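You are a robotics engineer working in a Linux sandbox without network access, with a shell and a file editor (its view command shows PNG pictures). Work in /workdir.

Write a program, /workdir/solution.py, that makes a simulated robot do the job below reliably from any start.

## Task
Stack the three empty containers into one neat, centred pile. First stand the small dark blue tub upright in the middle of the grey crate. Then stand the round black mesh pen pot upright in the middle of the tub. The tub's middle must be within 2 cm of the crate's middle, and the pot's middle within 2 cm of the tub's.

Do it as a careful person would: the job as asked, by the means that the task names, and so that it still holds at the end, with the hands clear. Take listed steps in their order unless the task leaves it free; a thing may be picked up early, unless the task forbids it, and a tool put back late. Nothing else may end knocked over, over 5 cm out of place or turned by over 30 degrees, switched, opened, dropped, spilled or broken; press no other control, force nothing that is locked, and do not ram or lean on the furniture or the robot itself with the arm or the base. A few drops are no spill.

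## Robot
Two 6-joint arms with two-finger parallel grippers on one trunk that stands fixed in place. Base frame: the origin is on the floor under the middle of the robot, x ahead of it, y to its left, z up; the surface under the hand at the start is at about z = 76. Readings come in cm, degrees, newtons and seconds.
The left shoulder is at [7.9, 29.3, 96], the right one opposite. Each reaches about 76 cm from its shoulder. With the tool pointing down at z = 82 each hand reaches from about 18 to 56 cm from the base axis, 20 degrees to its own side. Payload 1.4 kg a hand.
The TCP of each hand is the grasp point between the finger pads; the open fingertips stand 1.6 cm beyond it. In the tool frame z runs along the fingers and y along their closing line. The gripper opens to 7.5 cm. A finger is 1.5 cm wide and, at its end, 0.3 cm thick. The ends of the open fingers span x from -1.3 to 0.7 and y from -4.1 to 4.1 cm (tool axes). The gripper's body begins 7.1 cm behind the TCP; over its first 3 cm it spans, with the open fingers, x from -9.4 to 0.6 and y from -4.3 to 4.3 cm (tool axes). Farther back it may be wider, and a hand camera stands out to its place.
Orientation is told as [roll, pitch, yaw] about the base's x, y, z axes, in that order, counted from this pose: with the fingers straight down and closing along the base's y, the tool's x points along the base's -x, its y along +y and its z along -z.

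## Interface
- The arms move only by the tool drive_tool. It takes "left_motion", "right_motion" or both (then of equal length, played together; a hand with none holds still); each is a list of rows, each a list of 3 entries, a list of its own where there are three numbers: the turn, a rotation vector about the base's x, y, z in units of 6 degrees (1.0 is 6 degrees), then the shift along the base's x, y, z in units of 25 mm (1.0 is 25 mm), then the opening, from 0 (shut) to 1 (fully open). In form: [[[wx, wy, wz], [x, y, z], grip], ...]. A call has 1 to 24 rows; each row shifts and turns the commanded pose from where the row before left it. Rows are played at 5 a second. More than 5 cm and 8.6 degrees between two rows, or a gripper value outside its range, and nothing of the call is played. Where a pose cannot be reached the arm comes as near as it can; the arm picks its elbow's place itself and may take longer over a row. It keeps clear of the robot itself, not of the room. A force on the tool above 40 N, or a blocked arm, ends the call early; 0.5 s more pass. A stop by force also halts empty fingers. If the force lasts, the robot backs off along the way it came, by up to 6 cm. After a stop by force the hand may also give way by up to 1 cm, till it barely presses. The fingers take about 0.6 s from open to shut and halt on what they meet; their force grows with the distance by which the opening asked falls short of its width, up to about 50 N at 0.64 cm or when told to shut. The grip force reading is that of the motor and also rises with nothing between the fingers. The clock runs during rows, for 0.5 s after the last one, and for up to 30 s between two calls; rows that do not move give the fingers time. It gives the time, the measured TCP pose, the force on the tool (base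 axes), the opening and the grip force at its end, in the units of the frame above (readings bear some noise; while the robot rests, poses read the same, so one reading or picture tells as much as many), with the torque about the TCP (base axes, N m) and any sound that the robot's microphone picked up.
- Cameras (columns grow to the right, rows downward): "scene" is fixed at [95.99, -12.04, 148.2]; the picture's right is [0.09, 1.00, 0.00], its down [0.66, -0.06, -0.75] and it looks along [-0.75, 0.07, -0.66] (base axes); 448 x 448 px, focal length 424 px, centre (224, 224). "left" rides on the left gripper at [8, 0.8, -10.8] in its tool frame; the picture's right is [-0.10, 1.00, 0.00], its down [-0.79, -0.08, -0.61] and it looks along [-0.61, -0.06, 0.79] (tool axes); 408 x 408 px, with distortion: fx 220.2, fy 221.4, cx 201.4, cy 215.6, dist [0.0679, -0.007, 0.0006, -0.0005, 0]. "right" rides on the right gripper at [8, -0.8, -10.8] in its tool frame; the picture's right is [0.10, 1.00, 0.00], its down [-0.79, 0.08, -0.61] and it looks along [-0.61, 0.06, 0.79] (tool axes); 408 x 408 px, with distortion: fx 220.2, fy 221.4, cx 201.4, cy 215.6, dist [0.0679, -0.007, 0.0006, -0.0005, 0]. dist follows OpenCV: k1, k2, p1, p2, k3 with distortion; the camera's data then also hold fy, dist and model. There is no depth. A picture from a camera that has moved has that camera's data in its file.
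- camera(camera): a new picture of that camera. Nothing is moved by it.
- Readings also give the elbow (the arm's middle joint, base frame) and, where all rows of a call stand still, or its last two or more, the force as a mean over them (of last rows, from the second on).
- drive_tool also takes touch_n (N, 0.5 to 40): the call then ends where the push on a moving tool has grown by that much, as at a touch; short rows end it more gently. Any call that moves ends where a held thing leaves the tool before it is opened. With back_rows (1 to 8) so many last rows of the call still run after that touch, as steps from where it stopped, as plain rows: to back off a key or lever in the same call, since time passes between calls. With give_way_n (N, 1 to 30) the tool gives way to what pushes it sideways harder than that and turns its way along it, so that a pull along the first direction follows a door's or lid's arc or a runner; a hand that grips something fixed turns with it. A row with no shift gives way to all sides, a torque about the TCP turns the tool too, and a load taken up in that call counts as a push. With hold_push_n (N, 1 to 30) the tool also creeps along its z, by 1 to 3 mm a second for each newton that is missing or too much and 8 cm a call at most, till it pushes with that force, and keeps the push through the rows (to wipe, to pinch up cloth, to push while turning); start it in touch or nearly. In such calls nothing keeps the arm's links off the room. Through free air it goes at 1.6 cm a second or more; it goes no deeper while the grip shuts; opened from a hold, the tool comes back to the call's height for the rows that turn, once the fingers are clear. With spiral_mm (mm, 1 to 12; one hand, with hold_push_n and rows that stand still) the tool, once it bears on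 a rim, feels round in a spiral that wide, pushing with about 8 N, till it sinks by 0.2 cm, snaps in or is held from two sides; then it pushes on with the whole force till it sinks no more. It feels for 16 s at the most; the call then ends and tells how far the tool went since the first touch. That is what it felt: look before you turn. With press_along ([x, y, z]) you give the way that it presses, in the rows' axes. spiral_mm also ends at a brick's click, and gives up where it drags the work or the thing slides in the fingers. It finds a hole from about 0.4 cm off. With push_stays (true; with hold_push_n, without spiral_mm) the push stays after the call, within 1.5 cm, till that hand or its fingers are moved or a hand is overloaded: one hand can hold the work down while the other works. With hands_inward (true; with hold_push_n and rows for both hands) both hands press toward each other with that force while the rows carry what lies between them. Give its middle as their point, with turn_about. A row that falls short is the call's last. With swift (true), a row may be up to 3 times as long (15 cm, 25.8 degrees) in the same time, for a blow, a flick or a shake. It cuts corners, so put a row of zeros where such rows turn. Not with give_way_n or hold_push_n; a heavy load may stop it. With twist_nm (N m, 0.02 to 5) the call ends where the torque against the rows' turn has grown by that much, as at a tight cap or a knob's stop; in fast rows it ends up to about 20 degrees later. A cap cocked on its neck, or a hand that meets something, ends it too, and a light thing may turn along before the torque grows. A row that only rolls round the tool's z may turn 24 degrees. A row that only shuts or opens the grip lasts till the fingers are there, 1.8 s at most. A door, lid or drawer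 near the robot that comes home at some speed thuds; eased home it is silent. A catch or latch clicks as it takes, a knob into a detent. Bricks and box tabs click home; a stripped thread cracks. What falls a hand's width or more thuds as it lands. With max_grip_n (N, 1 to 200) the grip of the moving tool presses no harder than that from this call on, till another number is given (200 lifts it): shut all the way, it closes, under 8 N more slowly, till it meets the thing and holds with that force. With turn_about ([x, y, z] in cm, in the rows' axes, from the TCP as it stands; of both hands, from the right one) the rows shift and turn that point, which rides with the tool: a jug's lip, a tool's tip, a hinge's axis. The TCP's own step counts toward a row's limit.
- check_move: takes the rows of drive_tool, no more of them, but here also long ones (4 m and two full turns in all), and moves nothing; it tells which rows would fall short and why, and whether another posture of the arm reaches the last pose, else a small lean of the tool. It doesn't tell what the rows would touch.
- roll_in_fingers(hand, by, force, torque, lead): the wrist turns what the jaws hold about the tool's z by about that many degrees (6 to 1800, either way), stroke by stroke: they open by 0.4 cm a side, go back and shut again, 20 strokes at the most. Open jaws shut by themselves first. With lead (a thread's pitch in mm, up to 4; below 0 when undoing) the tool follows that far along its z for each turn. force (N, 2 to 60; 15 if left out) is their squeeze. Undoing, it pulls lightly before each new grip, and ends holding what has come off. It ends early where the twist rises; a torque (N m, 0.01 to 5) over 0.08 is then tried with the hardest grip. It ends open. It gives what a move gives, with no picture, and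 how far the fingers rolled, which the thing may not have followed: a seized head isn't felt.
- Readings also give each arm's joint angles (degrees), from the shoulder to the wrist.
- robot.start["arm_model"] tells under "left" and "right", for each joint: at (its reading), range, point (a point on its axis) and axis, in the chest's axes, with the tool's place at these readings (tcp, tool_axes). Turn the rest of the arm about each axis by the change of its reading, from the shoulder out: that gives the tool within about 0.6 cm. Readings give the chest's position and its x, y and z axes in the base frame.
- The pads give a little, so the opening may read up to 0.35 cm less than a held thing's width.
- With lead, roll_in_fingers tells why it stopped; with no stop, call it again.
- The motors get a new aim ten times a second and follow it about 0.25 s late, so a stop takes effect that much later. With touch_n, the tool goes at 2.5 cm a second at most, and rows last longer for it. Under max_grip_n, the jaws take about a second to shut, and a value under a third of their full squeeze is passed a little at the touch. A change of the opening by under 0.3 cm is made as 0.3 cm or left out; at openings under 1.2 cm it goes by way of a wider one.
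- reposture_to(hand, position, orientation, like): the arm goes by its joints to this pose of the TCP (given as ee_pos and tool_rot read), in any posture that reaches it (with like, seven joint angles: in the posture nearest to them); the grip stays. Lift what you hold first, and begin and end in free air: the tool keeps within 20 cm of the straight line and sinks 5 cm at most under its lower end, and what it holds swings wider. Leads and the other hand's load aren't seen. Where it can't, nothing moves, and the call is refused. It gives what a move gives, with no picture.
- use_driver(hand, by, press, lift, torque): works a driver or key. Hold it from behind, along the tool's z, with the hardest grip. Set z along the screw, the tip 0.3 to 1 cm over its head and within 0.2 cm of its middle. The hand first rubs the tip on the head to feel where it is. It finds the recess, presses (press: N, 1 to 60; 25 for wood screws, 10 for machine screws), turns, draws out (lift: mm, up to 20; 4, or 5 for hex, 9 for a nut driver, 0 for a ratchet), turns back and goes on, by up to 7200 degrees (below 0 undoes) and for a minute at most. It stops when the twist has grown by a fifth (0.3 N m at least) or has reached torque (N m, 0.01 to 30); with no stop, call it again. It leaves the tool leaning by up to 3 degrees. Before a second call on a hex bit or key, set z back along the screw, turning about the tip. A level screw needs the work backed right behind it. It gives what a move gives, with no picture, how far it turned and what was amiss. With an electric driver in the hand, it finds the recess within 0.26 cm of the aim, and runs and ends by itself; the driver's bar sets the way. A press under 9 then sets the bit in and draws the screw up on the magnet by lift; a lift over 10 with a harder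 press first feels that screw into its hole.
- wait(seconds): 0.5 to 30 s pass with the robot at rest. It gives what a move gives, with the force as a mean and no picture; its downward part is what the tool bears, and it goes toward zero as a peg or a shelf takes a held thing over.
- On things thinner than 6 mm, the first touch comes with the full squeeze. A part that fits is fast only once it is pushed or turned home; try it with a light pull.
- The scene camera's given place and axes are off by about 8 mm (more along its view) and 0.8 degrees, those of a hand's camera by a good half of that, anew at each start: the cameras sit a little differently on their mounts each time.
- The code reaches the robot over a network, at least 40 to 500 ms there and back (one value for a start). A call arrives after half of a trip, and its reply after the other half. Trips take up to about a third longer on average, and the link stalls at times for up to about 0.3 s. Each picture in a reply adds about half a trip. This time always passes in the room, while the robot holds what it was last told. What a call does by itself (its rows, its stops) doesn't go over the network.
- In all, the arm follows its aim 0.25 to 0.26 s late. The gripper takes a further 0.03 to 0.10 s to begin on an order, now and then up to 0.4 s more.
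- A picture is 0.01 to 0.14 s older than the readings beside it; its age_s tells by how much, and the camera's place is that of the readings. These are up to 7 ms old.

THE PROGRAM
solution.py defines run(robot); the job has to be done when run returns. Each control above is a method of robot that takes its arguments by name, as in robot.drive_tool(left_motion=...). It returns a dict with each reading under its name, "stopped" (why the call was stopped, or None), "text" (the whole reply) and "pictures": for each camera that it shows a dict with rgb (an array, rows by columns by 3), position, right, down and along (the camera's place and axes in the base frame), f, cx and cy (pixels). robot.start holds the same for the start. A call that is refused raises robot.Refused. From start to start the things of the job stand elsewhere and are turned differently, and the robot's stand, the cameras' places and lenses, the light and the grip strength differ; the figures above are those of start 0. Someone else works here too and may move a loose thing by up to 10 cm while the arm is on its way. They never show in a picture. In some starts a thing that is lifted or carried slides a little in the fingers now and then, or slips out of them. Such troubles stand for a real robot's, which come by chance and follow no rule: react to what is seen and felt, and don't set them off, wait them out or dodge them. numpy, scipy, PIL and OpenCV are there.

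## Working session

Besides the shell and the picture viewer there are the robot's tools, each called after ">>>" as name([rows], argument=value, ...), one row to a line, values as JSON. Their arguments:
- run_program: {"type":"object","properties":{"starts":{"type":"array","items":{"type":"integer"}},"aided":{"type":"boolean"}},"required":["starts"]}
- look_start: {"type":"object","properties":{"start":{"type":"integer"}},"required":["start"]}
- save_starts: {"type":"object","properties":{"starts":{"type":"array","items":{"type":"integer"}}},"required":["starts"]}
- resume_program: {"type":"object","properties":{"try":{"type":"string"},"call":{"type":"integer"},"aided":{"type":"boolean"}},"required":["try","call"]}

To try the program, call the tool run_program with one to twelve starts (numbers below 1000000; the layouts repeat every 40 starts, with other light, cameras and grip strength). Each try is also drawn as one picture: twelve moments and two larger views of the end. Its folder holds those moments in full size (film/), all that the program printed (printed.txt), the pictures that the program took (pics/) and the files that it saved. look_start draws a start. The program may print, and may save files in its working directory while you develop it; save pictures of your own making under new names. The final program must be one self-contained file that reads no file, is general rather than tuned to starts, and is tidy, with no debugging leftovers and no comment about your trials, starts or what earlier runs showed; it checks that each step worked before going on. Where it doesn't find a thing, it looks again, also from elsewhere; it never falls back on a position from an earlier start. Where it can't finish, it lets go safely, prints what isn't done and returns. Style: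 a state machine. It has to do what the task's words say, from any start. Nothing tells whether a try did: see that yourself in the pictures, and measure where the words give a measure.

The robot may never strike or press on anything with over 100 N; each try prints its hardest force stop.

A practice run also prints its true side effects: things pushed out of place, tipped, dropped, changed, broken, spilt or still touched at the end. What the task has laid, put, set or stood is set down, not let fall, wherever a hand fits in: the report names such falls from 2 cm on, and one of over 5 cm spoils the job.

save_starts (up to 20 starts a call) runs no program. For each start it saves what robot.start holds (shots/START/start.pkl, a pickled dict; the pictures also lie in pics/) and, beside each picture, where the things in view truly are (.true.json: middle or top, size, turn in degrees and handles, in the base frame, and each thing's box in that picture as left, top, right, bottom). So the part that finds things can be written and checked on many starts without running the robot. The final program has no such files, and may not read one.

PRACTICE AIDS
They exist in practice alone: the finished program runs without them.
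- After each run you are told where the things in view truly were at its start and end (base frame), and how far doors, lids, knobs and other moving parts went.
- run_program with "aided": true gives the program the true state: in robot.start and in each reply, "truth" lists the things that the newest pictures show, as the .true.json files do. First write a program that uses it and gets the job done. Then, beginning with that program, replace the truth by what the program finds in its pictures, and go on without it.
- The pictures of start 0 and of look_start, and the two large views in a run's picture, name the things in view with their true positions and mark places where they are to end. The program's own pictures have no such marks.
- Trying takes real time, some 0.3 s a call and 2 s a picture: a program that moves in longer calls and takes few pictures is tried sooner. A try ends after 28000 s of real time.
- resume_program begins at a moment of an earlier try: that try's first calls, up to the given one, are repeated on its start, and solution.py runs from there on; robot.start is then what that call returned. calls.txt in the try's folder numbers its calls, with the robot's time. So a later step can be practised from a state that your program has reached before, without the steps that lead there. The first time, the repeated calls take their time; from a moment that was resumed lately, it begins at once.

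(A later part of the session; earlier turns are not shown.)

```bash
cd /workdir && ls && cmp solution.py solution_v6_11of12.py && echo same && wc -l src/* src_v6/* && ls dev tries 2>/dev/null | head -120
```

```text
__pycache__
dev
pics
runs
shots
solution.py
solution_v4_24of24.py
solution_v5_12of12.py
solution_v6_11of12.py
src
src_v1
src_v2
src_v3
src_v4
src_v5
src_v6
start0
same
   238 src/a_geom.py
   185 src/b_arm.py
   169 src/c_plan.py
   231 src/d_see.py
   167 src/e_world.py
   319 src/f_job.py
   225 src_v6/a_geom.py
   184 src_v6/b_arm.py
   159 src_v6/c_plan.py
   188 src_v6/d_see.py
   159 src_v6/e_world.py
   319 src_v6/f_job.py
  2543 total
dev:
col.py
data.py
e1.py
e10.py
e11.py
e12.py
e13.py
e14.py
e15.py
e16.py
e17.py
e18.py
e19.py
e2.py
e3.py
e4.py
e5.py
e6.py
e7.py
e8.py
e9.py
ed.py
elb.py
kin.py
lib.py
mont.py
rect.py
st.py
summ.py
sup.py
t_aided.py
t_body.py
t_debug.py
t_drop.py
v0.py
```

```bash
cd /workdir && cat src/a_*.py src/b_*.py
```

```text
"""Stands the tub in the middle of the crate, then the pen pot in the middle of the tub.

Models of the containers are fitted to the edges in the pictures of the scene and hand cameras; the same fit
tells where a hand truly is and how a held thing sits in it. A container is carried by a pinch on its wall,
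along a path planned round the others. The state machine at the end looks after each step whether it worked.
"""

import contextlib
import itertools
from collections import namedtuple

import cv2
import numpy as np
from scipy.optimize import minimize
from scipy.spatial.transform import Rotation

# ------------------------------------------------------------------ geometry (cm, degrees)

TABLE_Z = 76.0
SIDES = ("left", "right")
TOOL_DOWN = np.diag([-1.0, 1.0, -1.0])


def frame(position=(0, 0, 0), axes=np.eye(3)):
    """4 x 4 poses from positions and rotation matrices; leading axes broadcast."""
    position, axes = np.asarray(position, float), np.asarray(axes, float)
    pose = np.zeros(np.broadcast_shapes(position.shape[:-1], axes.shape[:-2]) + (4, 4))
    pose[..., :3, :3], pose[..., :3, 3], pose[..., 3, 3] = axes, position, 1
    return pose


def turn(axis, degrees):
    """Poses that turn about one of the axes x, y, z."""
    i = "xyz".index(axis)
    j, k = (i + 1) % 3, (i + 2) % 3
    angle = np.radians(degrees)
    pose = frame(np.zeros(np.shape(angle) + (3,)))
    pose[..., j, j] = pose[..., k, k] = np.cos(angle)
    pose[..., k, j], pose[..., j, k] = np.sin(angle), -np.sin(angle)
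    return pose


def moved(pose, points):
    return points @ np.swapaxes(pose[..., :3, :3], -1, -2) + pose[..., None, :3, 3]


def placed(pose, balls):
    return np.c_[moved(pose, balls[:, :3]), balls[:, 3]]


def raised(pose, height):
    return frame((0, 0, height)) @ pose


def standing(x, y, z, yaw):
    return frame((x, y, z)) @ turn("z", yaw)


def is_fallen(pose):
    return pose[2, 2] < np.cos(np.radians(12))


def yaw_of(pose):
    return np.degrees(np.arctan2(pose[1, 0], pose[0, 0]))


def gap_between(a, b):
    """Shift and turn (a rotation vector) that lead from pose a to pose b, in base axes."""
    return b[:3, 3] - a[:3, 3], Rotation.from_matrix(b[:3, :3] @ a[:3, :3].T).as_rotvec(degrees=True)


def tool_pose(coords):
    """Tool poses from x, y, z, roll, pitch, yaw as the robot tells them."""
    c = np.asarray(coords, float)
    return frame(c[..., :3]) @ turn("z", c[..., 5]) @ turn("y", c[..., 4]) @ turn("x", c[..., 3]) @ frame(axes=TOOL_DOWN)


def tool_coords(pose):
    return np.r_[pose[:3, 3], Rotation.from_matrix(pose[:3, :3] @ TOOL_DOWN).as_euler("xyz", degrees=True)]


def outline(half_x, half_y, radius, z, step):
    """Points round a level rounded rectangle, and their outward normals."""
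    points, normals = [], []
    for quarter, (out, along) in enumerate([(half_x, half_y), (half_y, half_x)] * 2):
        axes = turn("z", 90 * quarter)[:3, :3]
        count = round(2 * (along - radius) / step)
        for i in range(count):
            points.append(axes @ (out, ((2 * i + 1) / count - 1) * (along - radius), z))
            normals.append(axes[:, 0])
        count = round(np.pi / 2 * radius / step)
        for i in range(count):
            normal = turn("z", 90 * (i + 0.5) / count)[:3, 0]
            points.append(axes @ ((out - radius, along - radius, z) + radius * normal))
            normals.append(axes @ normal)
    return np.array(points), np.array(normals)


# ------------------------------------------------------------------ the containers

# How an edge looks: weights of the steps, from outside to inside, in brightness, in brightness
# either way, in colour away from the table's orange, and in colour toward blue.
LIGHT_GREY = (1.0, 0.0, 1.0, -1.0)
DARK_GREY = (-0.35, 0.6, 1.2, -2.0)
DARK_BLUE = (-0.25, 0.25, 1.1, 1.4)
LIT = (1.0, 0.0, 0.0, 0.0)


def edges(points, outward, look, tangents=None):
    """Rows of point, outward direction, tangent and look. Edges are level unless tangents are given."""
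    tangents = np.cross(outward, (0, 0, 1)) if tangents is None else tangents
    return np.hstack([np.broadcast_to(part, (len(points), np.shape(part)[-1])) for part in (points, outward, tangents, look)])


class Container:
    """An open container. Its frame lies under the middle of its foot, x along its length."""

    yaws = range(0, 180, 3)
    least_support = 0.47  # the share of its edges that a picture must confirm

    def __init__(self, name, length, width, height, corner, taper, wall, floor):
        self.name, self.half, self.height = name, np.array([length, width]) / 2, height
        self.corner, self.taper, self.wall, self.floor = corner, taper, wall, floor
        levels = [self.ring(z, step=2.5)[0] for z in np.linspace(0, height, 4)]
        self.balls = np.c_[np.vstack(levels), np.zeros(sum(map(len, levels)))]
        self.fine_rim = self.ring(height, step=0.15)

    def ring(self, z, inset=0.0, step=1.0):
        inset += self.taper * (1 - z / self.height)
        return outline(*(self.half - inset), self.corner - inset, z, step)

    def beside_wall(self, points):
        """Level distance of points in its frame from the wall's middle, below 0 inside."""
        x = np.abs(points[..., 0]) - (self.half[0] - self.corner)
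        y = np.abs(points[..., 1]) - (self.half[1] - self.corner)
        outside = np.hypot(np.maximum(x, 0), np.maximum(y, 0)) + np.minimum(np.maximum(x, y), 0) - self.corner
        return outside + self.wall / 2 + self.taper * np.clip(1 - points[..., 2] / self.height, 0, 1)

    def distance(self, points):
        """Distance of points in its frame from its walls, below 0 within them."""
        side, above = np.abs(self.beside_wall(points)) - self.wall / 2, points[..., 2] - self.height
        return np.hypot(np.maximum(side, 0), np.maximum(above, 0)) + np.minimum(np.maximum(side, above), 0)

    def middle(self, pose):
        return pose[..., :3, 3] + pose[..., :3, 2] * self.height / 2

    def surrounds(self, pose, point):
        return self.beside_wall(moved(np.linalg.inv(pose), point[None]))[0] < 0

    def same_place(self, a, b, within=1.2):
        twist = (yaw_of(a) - yaw_of(b) + 90) % 180 - 90 if len(self.yaws) > 1 else 0
        apart = np.linalg.norm((a - b)[:3] @ [(0, 0), (0, 0), (0, self.height), (1, 1)], axis=0)
        return apart.max() < within and abs(twist) < 4 * within

    def faces(self, eye, points, normals):
        """Whether the wall's outer face at these points is turned toward the eye."""
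        return ((eye - points) * (normals - (0, 0, self.taper / self.height))).sum(-1) > 0

    def flanks(self, eye, look):
        """The two upright edges of its silhouette."""
        points, normals = self.fine_rim
        front = self.faces(eye, points, normals)
        flanks = [np.zeros((0, 13))]
        for i in np.nonzero(front != np.roll(front, 1))[0]:
            down = -self.taper * normals[i] - (0, 0, self.height)
            shares = np.linspace(0.12, 0.88, int(self.height))[:, None]
            flanks.append(edges(points[i] + shares * down, normals[i], look, down / np.linalg.norm(down)))
        return np.vstack(flanks)

    def hides(self, eye, points):
        """Which of the points in its frame lie behind its walls or under its floor."""
        rays = eye - points
        first, last = (np.clip((z - points[:, 2]) / np.maximum(rays[:, 2], 1e-3), 0, 1) for z in (0, self.height))
        side = self.beside_wall(points + np.linspace(first, last, 10)[..., None] * rays)
        meets, leaves = side.min(0) < self.wall / 2 - 0.1, side.max(0) > -self.wall / 2 - 0.1
        return meets & (leaves | (points[:, 2] < 0.1)) & (last > 0.002)


class Crate(Container):
    least_support = 0.38

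    def __init__(self):
        super().__init__("crate", 40.0, 30.0, 17.0, corner=2.0, taper=0.0, wall=1.0, floor=1.2)
        inner, normals = self.ring(self.height, self.wall, 1.2)
        hole, sides = outline(1.25, 1.25, 0, self.floor, 1.25)
        grid = [(4.256 * (i - 3.5), 4.82 * (j - 2), 0) for i in range(8) for j in range(5)]
        self.rings = [edges(*self.ring(self.height, 0, 1.2), LIGHT_GREY), edges(inner, -normals, LIT),
                      np.vstack([edges(hole + place, -sides, LIGHT_GREY) for place in grid])]
        self.foot = edges(*self.ring(0, 0.4, 1.2), LIGHT_GREY)

    def edges(self, eye):
        outer, inner, holes = self.rings
        shown = [holes[~self.hides(eye, holes[:, :3])], self.flanks(eye, LIGHT_GREY),
                 self.foot[self.faces(eye, self.foot[:, :3], self.foot[:, 3:6])]]
        return np.vstack(shown + [outer, inner] * int(eye[2] > self.height + 2))


class Tub(Container):
    def __init__(self):
        super().__init__("tub", 21.5, 12.7, 9.1, corner=2.0, taper=0.82, wall=0.25, floor=0.3)
        self.rings = [edges(*self.ring(z, 0, 0.5), DARK_BLUE) for z in (self.height, 0)]

    def edges(self, eye):
        rim, foot = self.rings
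        near = self.faces(eye, rim[:, :3], rim[:, 3:6])
        return np.vstack([rim[~near], edges(rim[near, :3], rim[near, 3:6], LIT), self.flanks(eye, DARK_BLUE),
                          foot[self.faces(eye, foot[:, :3], foot[:, 3:6])]])


class Pot(Container):
    yaws = [0]
    least_support_in_tub = 0.41  # its dark edges show less against the dark tub

    def __init__(self):
        super().__init__("pot", 8.0, 8.0, 9.8, corner=4.0, taper=0.0, wall=0.35, floor=0.3)
        inner, normals = self.ring(9.5, 0.5, 0.4)
        self.rings = [edges(*self.ring(9.5, -0.15, 0.4), DARK_GREY), edges(inner, -normals, DARK_GREY),
                      edges(*self.ring(0.5, -0.1, 0.4), DARK_GREY)]
        # The wire bands at its rim and foot: middle line, half section, and which of their two outlines show.
        self.bands = [(self.ring(9.5, 0.18, 0.4), np.array([0.17, 0.17, 0.36]), (1, -1)),
                      (self.ring(0.52, 0.18, 0.4), np.array([0.18, 0.18, 0.54]), (1,))]

    def toppled(self, bearing, tilt=90):
        """Its pose with its middle over the origin and its lowest point at 0, tilted that far toward that bearing."""
        level = self.half[0] * np.sin(np.radians(tilt)) + self.height / 2 * np.cos(np.radians(tilt))
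        return standing(0, 0, level, bearing) @ turn("y", tilt) @ frame((0, 0, -self.height / 2))

    def edges(self, eye):
        shown = [self.flanks(eye, DARK_GREY)]
        for (points, normals), section, signs in self.bands:
            tangents = np.cross(normals, (0, 0, 1))
            across = np.cross(eye - points, tangents) * np.sign(eye[2] - points[:, 2:])
            across /= np.linalg.norm(across * section, axis=1, keepdims=True)
            shown += [edges(points + s * across * section**2, s * across, DARK_GREY, tangents) for s in signs]
        return np.vstack(shown)


STACK = CRATE, TUB, POT = Crate(), Tub(), Pot()


# ------------------------------------------------------------------ the arms

FULL_OPENING = 7.5
ELBOW_SLACK = 0.8  # reach that is left unused: an arm that is nearly straight reads its friction as a great force


class Trouble(Exception):
    """A step did not go as it should."""


def hand_balls(opening):
    """Balls (x, y, z, radius) that fill a hand, in its tool frame. The fingertips come first."""
    tips = [(0.2, 1.2, 0.3), (-0.8, 1.2, 0.3), (0.1, -0.4, 0.6), (-1.4, -0.4, 0.6), (0, -2, 1), (-2.3, -2, 1)]
    roots = [(0, -4.5, 1.6), (-4.5, -4.5, 1.6), (0, -7, 2.3), (-4.5, -7, 2.3), (-8.8, -7, 2.3)]
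    balls = [(x, s * (opening / 2 + thick - 0.45), z, 0.45) for x, z, thick in tips + roots for s in (-1, 1)]
    balls += [(x, y, -8.5, 1.1) for x in (-0.5, -4.4, -8.3) for y in (-3.4, 0, 3.4)]
    balls += [(-4.4, 0, z, 3.2) for z in (-11, -15, -19)] + [(-8.5, 0, -16.6, 3.5)]
    balls += [(x, 0, -12, 0.9) for x in (0.5, 2.5, 4.5, 6.5)] + [(8.9, y, -12, 1.8) for y in (-0.8, 0.8)]
    return np.array(balls)


TIP_BALLS = 12


class Fingers:
    """The fingers as the hand's own camera sees them, in the tool frame."""

    INNER = np.array([(0.55, 0, 1.47), (-0.73, 0, 1.37), (-2.23, 0, -0.5), (-4.12, 0, -3.5)])
    OUTER = np.array([(0.55, 0.18, 1.47), (0.55, 0.42, 0), (0.55, 0.94, -2), (0.55, 2.04, -4.5)])
    ROOT = np.array([(0.55, 3.1, -6.6), (-6.3, 0, -7)])

    def __init__(self, opening):
        self.hulls, pieces = [], []
        for mirror in np.array([(1, 1, 1), (1, -1, 1)]):
            inner, outer, root = ((part + (0, opening / 2, 0)) * mirror for part in (self.INNER, self.OUTER, self.ROOT))
            self.hulls.append(np.c_[np.vstack([inner, outer, root]), np.full(10, 0.22)])
            for line, outward in ((inner, (0, -1, 0.3)), (outer, (0, 1, 0.3))):
                for a, b in zip(line, line[1:]):
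                    length = np.linalg.norm(b - a)
                    points = np.linspace(a, b, int(4 * length) + 2)[1:-1]
                    pieces.append(edges(points, mirror * outward, DARK_GREY, (b - a) / length))
        self.rows = np.vstack(pieces)

    def edges(self, eye):
        return self.rows


class Arm:
    """One arm: its kinematics, its readings and how far they are off."""

    def __init__(self, robot, side):
        self.robot, self.side = robot, side
        model = robot.start["arm_model"][side]
        point, tool = np.array(model["point"]), frame(model["tcp"], np.transpose(model["tool_axes"]))
        self.base = np.r_[point[0, :2], point[1, 2]] + robot.start["chest position"]
        self.shoulder_out = np.linalg.norm(point[1, :2] - point[0, :2])
        self.upper, self.fore = np.linalg.norm(point[3] - point[1]), np.linalg.norm(point[4] - point[3])
        wrist = point[6] + tool[:3, 2] * (tool[:3, 2] @ (point[5] - point[6]))
        self.neck = np.linalg.norm(wrist - point[4])
        self.wrist = moved(np.linalg.inv(tool), wrist[None])[0]
        self.pitch_limit, self.roll_limit = model["range"][4][1], model["range"][6][1]
        self.shift, self.twist = np.zeros(3), np.eye(3)
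        self.mount = None  # the camera's pose in the tool frame
        self.travel = np.inf  # how far it has moved since its camera last told where it is
        self.command = self.read = self.reading(robot.start)
        self.grip, self.opening = 1.0, robot.start[side + "_width"]

    def reading(self, reply):
        return tool_pose(np.r_[reply[self.side + "_ee_pos"], reply[self.side + "_tool_rot"]])

    def note(self, reply):
        shift, rotation = gap_between(self.read, self.reading(reply))
        way = np.linalg.norm(np.r_[shift, 0.3 * rotation])
        self.read, self.opening = self.reading(reply), reply[self.side + "_width"]
        self.travel, self.shift = self.travel + way, self.shift * np.exp(-way / 60)

    @property
    def pose(self):
        """Where the tool is believed to be."""
        return frame(self.read[:3, 3] + self.shift, self.read[:3, :3] @ self.twist)

    def believe(self, pose):
        self.travel = 0.0
        self.shift, self.twist = pose[:3, 3] - self.read[:3, 3], self.read[:3, :3].T @ pose[:3, :3]

    def as_read(self, poses):
        return frame(poses[..., :3, 3] - self.shift, poses[..., :3, :3] @ self.twist.T)

    def posture(self, poses):
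        """For tool poses as read: the reach to spare (cm, or 3 degrees of a joint for each) and the joints' places."""
        wrist = moved(poses, self.wrist[None])[..., 0, :] - self.base
        radius = np.hypot(wrist[..., 0], wrist[..., 1])
        out, up = wrist * (1, 1, 0) / radius[..., None], np.array([0, 0, 1.0])
        pitch = np.arctan2((poses[..., :3, 2] * out).sum(-1), poses[..., 2, 2]) % (2 * np.pi)
        ahead = radius - self.shoulder_out - self.neck * np.sin(pitch)
        above = wrist[..., 2] - self.neck * np.cos(pitch)
        span = np.hypot(ahead, above)
        bend = np.arccos(np.clip((span**2 - self.upper**2 - self.fore**2) / (2 * self.upper * self.fore), -1, 1))
        lean = np.arctan2(ahead, above) - np.arctan2(self.fore * np.sin(bend), self.upper + self.fore * np.cos(bend))
        wrist_pitch = np.degrees(pitch - lean - bend) - 13.8
        across = np.cos(pitch)[..., None] * out - np.sin(pitch)[..., None] * up
        roll = np.degrees(np.arctan2((poses[..., :3, 1] * across).sum(-1), (poses[..., :3, 0] * across).sum(-1)))
        aside = np.degrees(np.arcsin(np.clip((poses[..., :3, 2] * np.cross(out, up)).sum(-1), -1, 1)))
        spare = np.minimum.reduce([self.upper + self.fore - ELBOW_SLACK - span, radius - 17, span - 18, (75 - abs(aside)) / 3,
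                                   (self.pitch_limit - abs(wrist_pitch)) / 3, (self.roll_limit - abs(roll)) / 3])
        shoulder = self.base + self.shoulder_out * out
        elbow = shoulder + self.upper * (np.sin(lean)[..., None] * out + np.cos(lean)[..., None] * up)
        return spare, (shoulder, elbow, shoulder + ahead[..., None] * out + above[..., None] * up)

    def spare_reach(self, poses):
        return self.posture(self.as_read(poses))[0]

    def link_balls(self, pose):
        """Balls round the upper arm and the forearm with the tool at that pose, in the base frame."""
        shoulder, elbow, end = self.posture(self.as_read(pose))[1]
        places = np.vstack([np.linspace(shoulder - (0, 0, 5), elbow, 8), np.linspace(elbow, end, 7)])
        return np.c_[places, np.full(len(places), 4.8)]

    def eased(self, command):
        """The command, leaned outward about the TCP by as little as brings it well within reach."""
        x, y = command[:2, 3] - self.base[:2]
        bearing = np.degrees(np.arctan2(y, x))
        leans = turn("z", bearing) @ turn("y", -np.arange(13)) @ turn("z", -bearing)
        options = frame(command[:3, 3], leans[:, :3, :3] @ command[:3, :3])
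        return options[np.minimum(self.posture(options)[0], 0).argmax()]

    def follow(self, poses, step=3.5):
        """Drives through the tool poses, at most step cm a row."""
        self.command_through(self.as_read(np.array(poses)), step)
        if not self.is_at(poses[-1], 3.5):
            raise Trouble(f"the {self.side} arm fell short")

    def nudge(self, goal, step=1.0, **options):
        """Adds what lies between the tool and a nearby goal to the command, and so keeps what makes up for the sag."""
        shift, rotation = gap_between(self.pose, goal)
        axes = Rotation.from_rotvec(rotation, degrees=True).as_matrix() @ self.command[:3, :3]
        self.command_through([frame(self.command[:3, 3] + shift, axes)], step, **options)

    def is_at(self, goal, within):
        shift, rotation = gap_between(self.pose, goal)
        return np.linalg.norm(shift) < within and np.linalg.norm(rotation) < 5 * within

    def settle(self, goal, within=0.3):
        """Takes up what the soft joints leave between the tool and a nearby goal in free air."""
        if not self.is_at(goal, 6):
            raise Trouble(f"the {self.side} hand is not near where it should be")
        for _ in range(3):
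            if not self.is_at(goal, within):
                self.nudge(goal)

    def command_through(self, commands, step, **options):
        rows = []
        for command in map(self.eased, commands):
            shift, rotation = gap_between(self.command, command)
            count = int(max(1, np.ceil(np.linalg.norm(shift) / step), np.ceil(np.linalg.norm(rotation) / 7)))
            rows += [[(rotation / count / 6).tolist(), (shift / count / 2.5).tolist(), self.grip]] * count
            self.command = command
        for first in range(0, len(rows), 24):
            if not self.play(rows[first:first + 24], **options):
                break

    def set_opening(self, opening):
        if self.grip != opening / FULL_OPENING:
            self.grip = opening / FULL_OPENING
            self.play([[[0, 0, 0], [0, 0, 0], self.grip]] * 3)

    def pinches_wall(self):
        return self.grip == 0 and 0.1 < self.opening < 1.6

    def play(self, rows, **options):
        """Plays rows and tells whether all of them were within reach."""
        try:
            reply = self.robot.drive_tool(**{self.side + "_motion": rows}, **options)
        except self.robot.Refused as refusal:
            self.command = self.read
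            raise Trouble(f"the {self.side} arm refused a move: {refusal}") from refusal
        self.note(reply)
        reached = "out of reach" not in reply["text"]
        if reply["stopped"] or not reached:
            self.command = self.read
        if reply["stopped"]:
            raise Trouble(f"the {self.side} arm {reply['stopped']}")
        return reached
```

```bash
cd /workdir && cat src/c_*.py src/d_*.py
```

```text
# ------------------------------------------------------------------ planning

STRADDLE = 3.6  # opening with which the fingers go down on both sides of a wall
LET_GO = 2.2  # opening with which they leave it
SLIDE_ROOM = 3.0  # extra room under a carried thing, should it slide in the fingers


def clearances(poses, balls, obstacles):
    """The room that each ball has at each tool pose."""
    return obstacles(moved(poses, balls[:, :3])) - balls[:, 3]


def plan_path(arm, goal, balls, obstacles):
    """A smooth path of tool poses to the goal that keeps clear and in reach."""
    ends = np.array([tool_coords(arm.pose), tool_coords(goal)])
    scale = np.array([1, 1, 1, 2.5, 2.5, 5])

    def margins(coords):
        poses = tool_pose(coords)
        return clearances(poses, balls, obstacles), arm.spare_reach(poses)

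    def spread(corners, spacing):
        lengths = np.r_[0, np.cumsum(np.linalg.norm(np.diff(corners / scale, axis=0), axis=1) + 1e-6)]
        stops = np.linspace(0, lengths[-1], int(lengths[-1] / spacing) + 3)
        return np.transpose([np.interp(stops, lengths, column) for column in corners.T])

    def least_margin(path):
        room, spare = margins(spread(path, 0.4))
        return min(room.min(), spare.min() + 0.5)

    def cost(flat):
        inner = flat.reshape(-1, 6)
        nudges = np.vstack([np.zeros(6), 1e-3 * np.eye(6)])
        room, spare = margins((inner + nudges[:, None]) * scale)
        risk = 4 * (np.maximum(3.5 - room, 0) ** 4).sum(-1) ** 0.75 + 6 * np.maximum(2.5 - spare, 0) ** 2
        steps = np.diff(np.vstack([ends[0] / scale, inner, ends[1] / scale]), axis=0)
        slope = 2 * (steps[:-1] - steps[1:]) * 2 + (risk[1:] - risk[0]).T / 1e-3
        return 2 * (steps**2).sum() + risk[0].sum(), slope.ravel()

    room, spare = margins(ends)
    at_start, at_goal = np.minimum(room.min(-1), spare + 0.5)
    at_ends = min(at_start, at_goal, 3.0)
    best, best_margin = spread(ends, 2.5), least_margin(ends)
    lowest = (moved(tool_pose(ends), balls[:, :3])[..., 2] - balls[:, 3]).min(-1)
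    top = TABLE_Z + CRATE.height
    for height in (0, top + 3, top + 7) if best_margin < 2.7 else ():
        over = ends + np.maximum(height - lowest, 0)[:, None] * np.eye(6)[2]
        first = spread(np.array([ends[0], over[0], over[1], ends[1]]), 2.0)
        if margins(spread(first, 0.4))[0].min() < min(at_ends, 0.5) - 0.2 and height < top + 7:
            continue
        found = minimize(cost, (first[1:-1] / scale).ravel(), jac=True, method="L-BFGS-B", options={"maxiter": 80})
        path = np.vstack([ends[0], found.x.reshape(-1, 6) * scale, ends[1]])
        if least_margin(path) > best_margin - 0.1:
            best, best_margin = path, least_margin(path)
            if best_margin > at_ends - 0.3:
                break
    if best_margin < min(0.2, at_start - 0.3):
        raise Trouble(f"no clear way for the {arm.side} arm")
    return tool_pose(best[1:])


def wall_grips(thing, fallen):
    """Tool poses in the thing's frame that pinch its wall, and how poor a grip each is.

    A deep grip outlasts a slide, and one at the middle of a wall does not let the weight swing the thing.
    A fallen pot is also taken by grips that slant far from its axis, as deep as its round wall lets them go."""
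    if thing is POT:
        spots = [(bearing, thing.half[0] - 0.2, 0, 0) for bearing in range(0, 360, 10)]
    else:
        spots = [(bearing, thing.half[1], along, 0.4 * abs(along)) for bearing in (0, 180) for along in (-4, -2, -1, 0, 1, 2, 4)]
        spots += [(bearing, thing.half[0], 0, 0.7) for bearing in (90, 270)]
    if fallen:
        slants = [(min(2.2 + 0.06 * tilt, 2.6, 4 - 0.052 * tilt), tilt, 0.02 * abs(tilt - 20)) for tilt in range(-20, 71, 5)]
    else:
        slants = [(depth, tilt, cost + 0.006 * abs(tilt - 20))
                  for depth, cost in {2.6: 0, 1.9: 0.35, 1.2: 1.0}.items() for tilt in range(0, 46, 5)]
    pinches = []
    for depth, tilt, cost in slants:
        hand = turn("y", -tilt) @ frame(axes=TOOL_DOWN)
        sides = [moved(hand, side) for side in (Fingers.INNER[1:], Fingers.OUTER)]
        middle = np.mean([np.interp(0.7 * depth, side[:, 2], side[:, 0]) for side in sides])
        pinches += [(turn("z", facing) @ frame((-middle, 0, -depth)) @ hand, cost) for facing in (0, 180)]
    draft = turn("x", -np.degrees(np.arctan2(thing.taper, thing.height)))
    walls = [(turn("z", bearing) @ frame((along, out - thing.wall / 2, thing.height)) @ draft, cost)
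             for bearing, out, along, cost in spots]
    pairs = list(itertools.product(walls, pinches))
    return np.array([wall[0] @ pinch[0] for wall, pinch in pairs]), np.array([wall[1] + pinch[1] for wall, pinch in pairs])


def before_rim(thing, place, grip, height):
    """The tool pose of the grip, drawn back out of the thing's mouth: up to that height over its rim, or along the fingers."""
    if is_fallen(place):
        return place @ grip @ frame((0, 0, -height - 2))
    return place @ raised(grip, thing.height + height - grip[2, 3])


def working_margins(arm, poses, opening, obstacles):
    """For tool poses at a wall: the least room or reach to spare, there and on the way up from there."""
    balls, margins = hand_balls(opening), np.full(len(poses), 3.0)
    allowance = 0.8 * (np.arange(len(balls)) < TIP_BALLS)
    for height in (0, 3, 6):
        margins = np.minimum(margins, arm.spare_reach(raised(poses, height)) + 0.25 * height)
        usable = margins > 0
        room = (clearances(raised(poses[usable], height), balls, obstacles) + allowance).min(-1)
        margins[usable] = np.minimum(margins[usable], room)
    return margins


Transfer = namedtuple("Transfer", "merit margin arm thing grip base spot")


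def plan_transfer(world, thing, base, spots):
    """The best arm, grip and spot to carry the thing to. Spots are (pose, cost), in the frame of a base container if given."""
    place = world.places[thing]
    grips, costs = wall_grips(thing, is_fallen(place))
    camera_room = clearances(grips, hand_balls(STRADDLE)[-6:], thing.distance).min(-1) + 1
    options = []
    for arm in world.arms.values():
        obstacles, picks = world.obstacles(arm, leave_out=thing, other_parked=True), place @ grips
        at_pick = np.minimum(working_margins(arm, picks, STRADDLE, obstacles), camera_room)
        if is_fallen(place):
            at_pick = np.minimum(at_pick, working_margins(arm, before_rim(thing, place, grips, 5), STRADDLE, obstacles))
        usable = np.nonzero(at_pick >= min(at_pick.max(), 0.3))[0]
        for spot, cost in spots:
            drops = world.places.get(base, np.eye(4)) @ spot @ grips[usable]
            margins = np.minimum(at_pick[usable], working_margins(arm, drops, LET_GO, obstacles))
            swing = np.linalg.norm(drops[:, :3, :3] - picks[usable, :3, :3], axis=(1, 2))
            merits = np.minimum(margins, 2.2) + 0.2 * margins - costs[usable] - cost - 0.1 * swing
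            best = merits.argmax()
            options.append(Transfer(merits[best], margins[best], arm, thing, grips[usable[best]], base, spot))
    return max(options, key=lambda option: option.merit, default=None)


def table_spots(world, thing, home, yaws=(0,)):
    """Bare spots on the table near the thing's home, clear of the other containers and no nearer to the robot than they."""
    rims = {other: moved(place, other.balls[:, :3]) for other, place in {**world.places, thing: home}.items()}
    nearest = min(rim[:, 0].min() for rim in rims.values())
    spots = []
    for x, y in itertools.product((-5, -2.5, 0, 2.5), (-6, -3, 0, 3, 6)):
        spot, points = frame((x, y, 0)) @ home, rims[thing] + (x, y, 0)
        room = min(other.beside_wall(moved(np.linalg.inv(place), points)).min()
                   for other, place in world.places.items() if other is not thing)
        if room > 3 and points[:, 0].min() >= nearest and world.bare_table(thing, spot):
            spots += [(spot @ turn("z", yaw), 0.03 * np.hypot(x, y)) for yaw in yaws]
    return spots


def release_pose(arm, thing, hold, rest, obstacles):
    """The tool pose that stands the held thing at rest. It turns or leans a little where the hand needs the room."""
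    yaws, yaw_cost = (np.arange(-60, 61, 5), 0.004) if thing is POT else (np.arange(-15, 16, 3), 0.1)
    yaws, leans = (grid.ravel() for grid in np.meshgrid(yaws, np.arange(-24, 25, 2)))
    poses = rest @ turn("z", yaws) @ np.linalg.inv(hold) @ turn("y", leans)
    margins = working_margins(arm, poses, LET_GO, obstacles)
    return poses[(np.minimum(margins, 1.0) - yaw_cost * abs(yaws) - 0.07 * abs(leans)).argmax()]


def lookout(arm, point):
    """A tool pose high above the table from which the hand's camera has the point in view."""
    offset = point[:2] - arm.base[:2]
    distance, yaw = np.linalg.norm(offset), np.degrees(np.arctan2(offset[1], offset[0]))
    poses = tool_pose([[*(arm.base[:2] + radius / distance * offset), 106, 0, -18, yaw]
                       for radius in np.linspace(max(distance - 7, 22), 22, 30)])
    return poses[np.argmax(arm.spare_reach(poses) > 2)]


def parking(arm):
    return tool_pose([28, 1.07 * arm.base[1], 107, 0, -18, 0])


# ------------------------------------------------------------------ seeing

BLURS = 0.7 * 2.0 ** np.arange(4)


class Picture:
    """A camera's picture as three maps (brightness, lack of orange, blueness), each at several blurs."""

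    def __init__(self, camera, data):
        self.camera, self.size = camera, np.array(data["rgb"].shape[1::-1])
        axes = Rotation.from_matrix(np.transpose([data["right"], data["down"], data["along"]])).as_matrix()
        self.told = frame(data["position"], axes)
        self.focal = np.array([data["f"], data.get("fy", data["f"])])
        self.centre, self.lens = np.array([data["cx"], data["cy"]]) - 0.5, data.get("dist", np.zeros(5))
        colour = np.vstack([cv2.GaussianBlur(data["rgb"].astype(np.float32), (0, 0), blur) for blur in BLURS]) + 10
        hue = colour[..., 2] - 1.08 * colour[..., 0]
        self.maps = np.dstack([colour.mean(-1), np.minimum(hue, 0), np.maximum(hue, 0)])
        self.covered = np.zeros(data["rgb"].shape[:2], np.uint8)

    def pixels(self, pose, points):
        """Where base points show with the camera at this pose; far outside if they lie behind it."""
        local = (points - pose[:3, 3]) @ pose[:3, :3]
        x, y = (local[..., i] / np.maximum(local[..., 2], 1e-3) for i in (0, 1))
        k1, k2, p1, p2, k3 = self.lens
        r2 = np.minimum(x * x + y * y, 3)
        gain = 1 + r2 * (k1 + r2 * (k2 + r2 * k3)) + 2 * (p1 * np.clip(y, -2, 2) + p2 * np.clip(x, -2, 2))
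        return np.stack([x * gain + p2 * r2, y * gain + p1 * r2], -1) * self.focal + self.centre

    def shows(self, pixels):
        inside = ((pixels > 2) & (pixels < self.size - 3)).all(-1)
        column, row = np.moveaxis(np.clip(pixels, 0, self.size - 1).astype(int), -1, 0)
        return inside & (self.covered[row, column] == 0)

    def sample(self, pixels, spacing):
        """The maps at a grid of pixels, blurred to suit the spacing between them."""
        level = np.clip(np.round(np.log2(np.maximum(spacing, 0.1) / 1.1)), 0, len(BLURS) - 1)
        where = np.clip(pixels, 0, self.size - 1) + level[..., None] * (0, self.size[1])
        return cv2.remap(self.maps, where.astype(np.float32), None, cv2.INTER_LINEAR)

    def grain(self, blur):
        """How clearly edges run near each pixel, as complex numbers whose angle is twice that of their direction."""
        maps = self.maps[:self.size[1]]
        down, right = np.gradient(maps, axis=(0, 1))
        grain = ((down - 1j * right) ** 2).sum(-1) / maps[..., 0] ** 2
        grain *= (1 - self.covered) / (abs(grain) + 0.06**2)
        return cv2.GaussianBlur(np.dstack([grain.real, grain.imag]), (0, 0), blur) @ (1, 1j)

    def cover(self, pose, balls):
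        """Marks what a convex part of the robot, given as balls, may hide."""
        balls = balls[(balls[:, :3] - pose[:3, 3]) @ pose[:3, 2] > balls[:, 3] + 1]
        if len(balls):
            circle = turn("z", np.arange(0, 360, 45))[:, :3, 0] @ pose[:3, :3].T
            points = self.pixels(pose, balls[:, None, :3] + balls[:, None, 3:] * circle).reshape(-1, 2)
            cv2.fillConvexPoly(self.covered, cv2.convexHull(np.clip(points, -3000, 3000).astype(np.int32)), 1)


class Freedom:
    """A way in which some bodies may be off together: shifts and turns about a pivot, and their usual sizes."""

    def __init__(self, bodies, pivot, shift, rotation):
        self.bodies, self.pivot = bodies, pivot
        self.spread = np.r_[np.broadcast_to(shift, 3), np.radians(np.broadcast_to(rotation, 3))]

    def motion(self, amounts):
        step = amounts * self.spread
        return self.pivot @ frame(step[:3], cv2.Rodrigues(step[3:])[0]) @ np.linalg.inv(self.pivot)

    def slopes(self, points, gradients):
        """How a quantity with these gradients at these points changes with the six amounts."""
        axes, levers = self.pivot[:3, :3], points - self.pivot[:3, 3]
        return np.hstack([gradients @ axes, np.cross(levers, gradients) @ axes]) * self.spread


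def visible_edges(picture, poses, shape):
    """The shape's edges, in its own frame, that the picture should show."""
    eye = poses[picture.camera][:3, 3]
    rows = shape.edges(moved(np.linalg.inv(poses[shape]), eye[None])[0])
    points = moved(poses[shape], rows[:, :3])
    shown = picture.shows(picture.pixels(poses[picture.camera], points))
    for other in (CRATE, TUB):
        if other in poses and other is not shape:
            back = np.linalg.inv(poses[other])
            shown[shown] = ~other.hides(moved(back, eye[None])[0], moved(back, points[shown]))
    return rows[shown]


def match_edges(picture, poses, shape, rows, freedoms, doubt):
    """Seeks each edge point across its edge. Gives slopes and misses in units of the search's width, and supports."""
    camera, axes = poses[picture.camera], poses[shape][:3, :3]
    points, outward, tangents = moved(poses[shape], rows[:, :3]), rows[:, 3:6] @ axes.T, rows[:, 6:9] @ axes.T
    at = picture.pixels(camera, points)
    flow = (picture.pixels(camera, points + 0.01 * np.eye(3)[:, None]) - at) / 0.01
    along = np.einsum("knp,nk->np", flow, tangents)
    length = np.linalg.norm(along, axis=1) + 1e-6
    across = along[:, ::-1] * (1, -1) / length[:, None]
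    across *= np.sign(np.einsum("knp,nk,np->n", flow, outward, across))[:, None]
    gradients = np.einsum("knp,np->nk", flow, across)
    slopes = np.hstack([((shape in f.bodies) - (picture.camera in f.bodies)) * f.slopes(points, gradients) for f in freedoms])
    width = np.sqrt(1 + 0.06**2 * (gradients**2).sum(1) + doubt**2 * (slopes**2).sum(1))
    spacing = np.maximum(width / 3, 0.8)
    offsets = np.arange(-10, 11) * spacing[:, None]
    line = at[:, None] + offsets[..., None] * across[:, None]
    reach = along * (np.clip(0.35 * length, 1.5, 6) / length)[:, None]
    profile = sum(picture.sample(line + k * reach[:, None], spacing[:, None]) for k in (-1, -0.5, 0, 0.5, 1)) / 5
    step, look = profile[:, :-2] - profile[:, 2:], rows[:, None, 9:]
    response = np.maximum((step * look[..., [0, 2, 3]]).sum(-1) + abs(step[..., 0]) * look[..., 1], 0)
    before, peak, after = response[:, :-2], response[:, 1:-1], response[:, 2:]
    between = 0.5 * (after - before) / np.maximum(2 * peak - before - after, 1e-6)
    miss = (offsets[:, 2:-2] + np.clip(between, -0.5, 0.5) * spacing[:, None]) / width[:, None]
    strength = peak**2 / (peak**2 + (0.12 * profile[:, 2:-2, 0]) ** 2)
    odds = ((peak >= before) & (peak > after)) * strength * np.exp(-0.5 * miss**2)
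    total = odds.sum(1) + 1e-9
    weight = np.sqrt(total / (total + 0.15))
    return slopes * (weight / width)[:, None], weight * (odds * miss).sum(1) / total, odds.max(1)


class Fit:
    """Poses of cameras and shapes that bring the shapes' edges onto those in the pictures.

    The search across the edges narrows round by round, from a share (doubt) of what the freedoms allow."""

    def __init__(self, pictures, shapes, poses, freedoms, start, doubt):
        amounts = np.ravel([start.get(name, np.zeros(6)) for name in freedoms])
        doubts = [doubt * 0.62**i for i in range(9) if doubt * 0.62**i > 0.03] + [0, 0]
        for index, doubt in enumerate(doubts):
            self.poses, self.amounts = dict(poses), dict(zip(freedoms, amounts.reshape(-1, 6)))
            for name, freedom in freedoms.items():
                motion = freedom.motion(self.amounts[name])
                self.poses.update({body: motion @ self.poses[body] for body in freedom.bodies})
            if index % 3 == 0:
                self.rows = {(picture, shape): visible_edges(picture, self.poses, shape)
                             for picture in pictures for shape in shapes}
            stiffness, pull, self.support = np.eye(len(amounts)), -amounts, {}
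            for (picture, shape), rows in self.rows.items():
                if len(rows):
                    slopes, misses, support = match_edges(picture, self.poses, shape, rows, freedoms.values(), doubt)
                    stiffness += 0.25 * slopes.T @ slopes
                    pull += 0.25 * slopes.T @ misses
                    self.support[picture, shape] = support
            amounts = amounts + np.linalg.solve(stiffness, pull)
        self.score = sum((support - 0.3).sum() for support in self.support.values()) - 0.5 * amounts @ amounts

    def shows(self, shape):
        """Whether some picture has enough of the shape in view and confirms enough of its edges."""
        in_tub = shape is POT and TUB in self.poses and TUB.surrounds(self.poses[TUB], self.poses[POT][:3, 3])
        least = POT.least_support_in_tub if in_tub else shape.least_support
        return any(other is shape and len(support) >= 25 and support.mean() > least
                   for (_, other), support in self.support.items())


def throws(name, count):
    """Scattered amounts for a freedom, to start fits from."""
    return [{name: amounts} for amounts in np.random.default_rng(0).normal(size=(count, 6))]


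def best_fit(pictures, shapes, poses, freedoms, start, changes):
    """The best of several fits: from the given start, then from the best so far with each of the changes in turn."""
    def fit(amounts, doubt):
        return Fit(pictures, shapes, poses, freedoms, amounts, doubt)

    best = max(fit(start, 0.9), fit(start, 0.2), key=lambda found: found.score)
    for change in changes:
        best = max(best, fit({**best.amounts, **change}, 0.6), key=lambda found: found.score)
    return fit(best.amounts, 0.1)


def likely_places(picture, camera, thing, centre, span):
    """Places within span of the centre, and level with it, where the standing thing suits the picture best."""
    z, cell = centre[2], 0.25 if thing is POT else 0.5
    radius = int(np.hypot(*thing.half) / cell) + 2
    ticks = np.arange(-int(span / cell) - radius, int(span / cell) + radius + 1) * cell
    grid = np.dstack(np.meshgrid(centre[0] + ticks, centre[1] + ticks))
    scores = np.zeros((len(thing.yaws),) + grid.shape[:2], np.float32)
    for ring in thing.rings:
        pixels = picture.pixels(camera, np.dstack([grid, np.full(grid.shape[:2], z + ring[0, 2])]))
        spacing = np.linalg.norm(np.gradient(pixels, axis=0), axis=-1)
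        maps = picture.sample(pixels, 0.7 * spacing)
        slope = np.array(np.gradient(maps @ ring[0, [9, 11, 12]])) / maps[..., 0] * picture.shows(pixels)
        slope = (slope / np.sqrt((slope**2).sum(0) + 0.08**2)).astype(np.float32)
        for score, yaw in zip(scores, thing.yaws):
            flat = turn("z", yaw)[:2, :2].T
            column, row = np.round(ring[:, :2] @ flat / cell).astype(int).T + radius
            for part, normals in zip(slope[::-1], (ring[:, 3:5] @ flat).T):
                kernel = np.zeros((2 * radius + 1,) * 2, np.float32)
                np.add.at(kernel, (row, column), -normals)
                score += cv2.filter2D(part, -1, kernel, borderType=cv2.BORDER_CONSTANT)
    apart = np.linalg.norm(grid - centre[:2], axis=-1)
    top, places = np.where(apart <= span, scores.max(0), -np.inf), []
    for _ in range(5 if thing is CRATE else 3):
        peak = np.unravel_index(top.argmax(), top.shape)
        if top[peak] > 0:
            places.append(standing(*grid[peak], z, thing.yaws[scores[:, peak[0], peak[1]].argmax()]))
            top[np.linalg.norm(grid - grid[peak], axis=-1) < 2] = -np.inf
    return places


def fallen_places(pictures, cameras, spots):
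    """The poses of the pot, lying or leaning at one of the spots, in which its two bands suit the pictures best."""
    tilts = [POT.toppled(bearing, tilt) for tilt, stop, step in ((90, 180, 15), (68, 360, 15), (46, 360, 20), (24, 360, 30))
             for bearing in range(0, stop, step)]
    points, normals = (np.vstack(part) for part in zip(*(POT.ring(z, 0.1, 1.2) for z in (0.5, 9.5))))
    scores = np.zeros((len(tilts), len(spots)))
    for picture in pictures:
        camera = cameras[picture.camera]
        grain = picture.grain(0.35 * picture.focal[0] / np.linalg.norm(spots.mean(0) - camera[:3, 3]))
        seen = picture.shows(picture.pixels(camera, spots + (0, 0, POT.half[0])))
        for score, pose in zip(scores, tilts):
            at, on = (picture.pixels(camera, spots[seen, None] + moved(pose, points + step * np.cross(normals, (0, 0, 1))))
                      for step in (0, 0.01))
            column, row = np.moveaxis(np.clip(at + 0.5, 0, picture.size - 1).astype(int), -1, 0)
            score[seen] += (grain[row, column] * np.exp(-2j * np.angle((on - at) @ (1, 1j)))).real.mean(-1)
    places = []
    for _ in range(8):
        tilt, spot = np.unravel_index(scores.argmax(), scores.shape)
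        places.append(frame(spots[spot]) @ tilts[tilt])
        alike = abs(np.array(tilts)[:, :3, 2] @ tilts[tilt][:3, 2]) > 0.8
        scores[np.ix_(alike, np.linalg.norm(spots - spots[spot], axis=1) < 3)] = -np.inf
    return places


def foot_first(pictures, cameras, place):
    """The pose of a lying pot or the same end for end: whichever has its floor where the pictures show a dark grey disc."""
    disc = np.vstack([POT.ring(0.5, inset)[0] for inset in (1, 2, 3)])

    def greyness(pose):
        views = [(picture, picture.pixels(cameras[picture.camera], moved(pose, disc))) for picture in pictures]
        return sum(np.mean(picture.sample(pixels[None], np.ones(1))[0] @ np.take(DARK_GREY, (0, 2, 3))) for picture, pixels in views)

    return max(place, place @ frame((0, 0, POT.height)) @ turn("x", 180), key=greyness) if abs(place[2, 2]) < 0.2 else place
```

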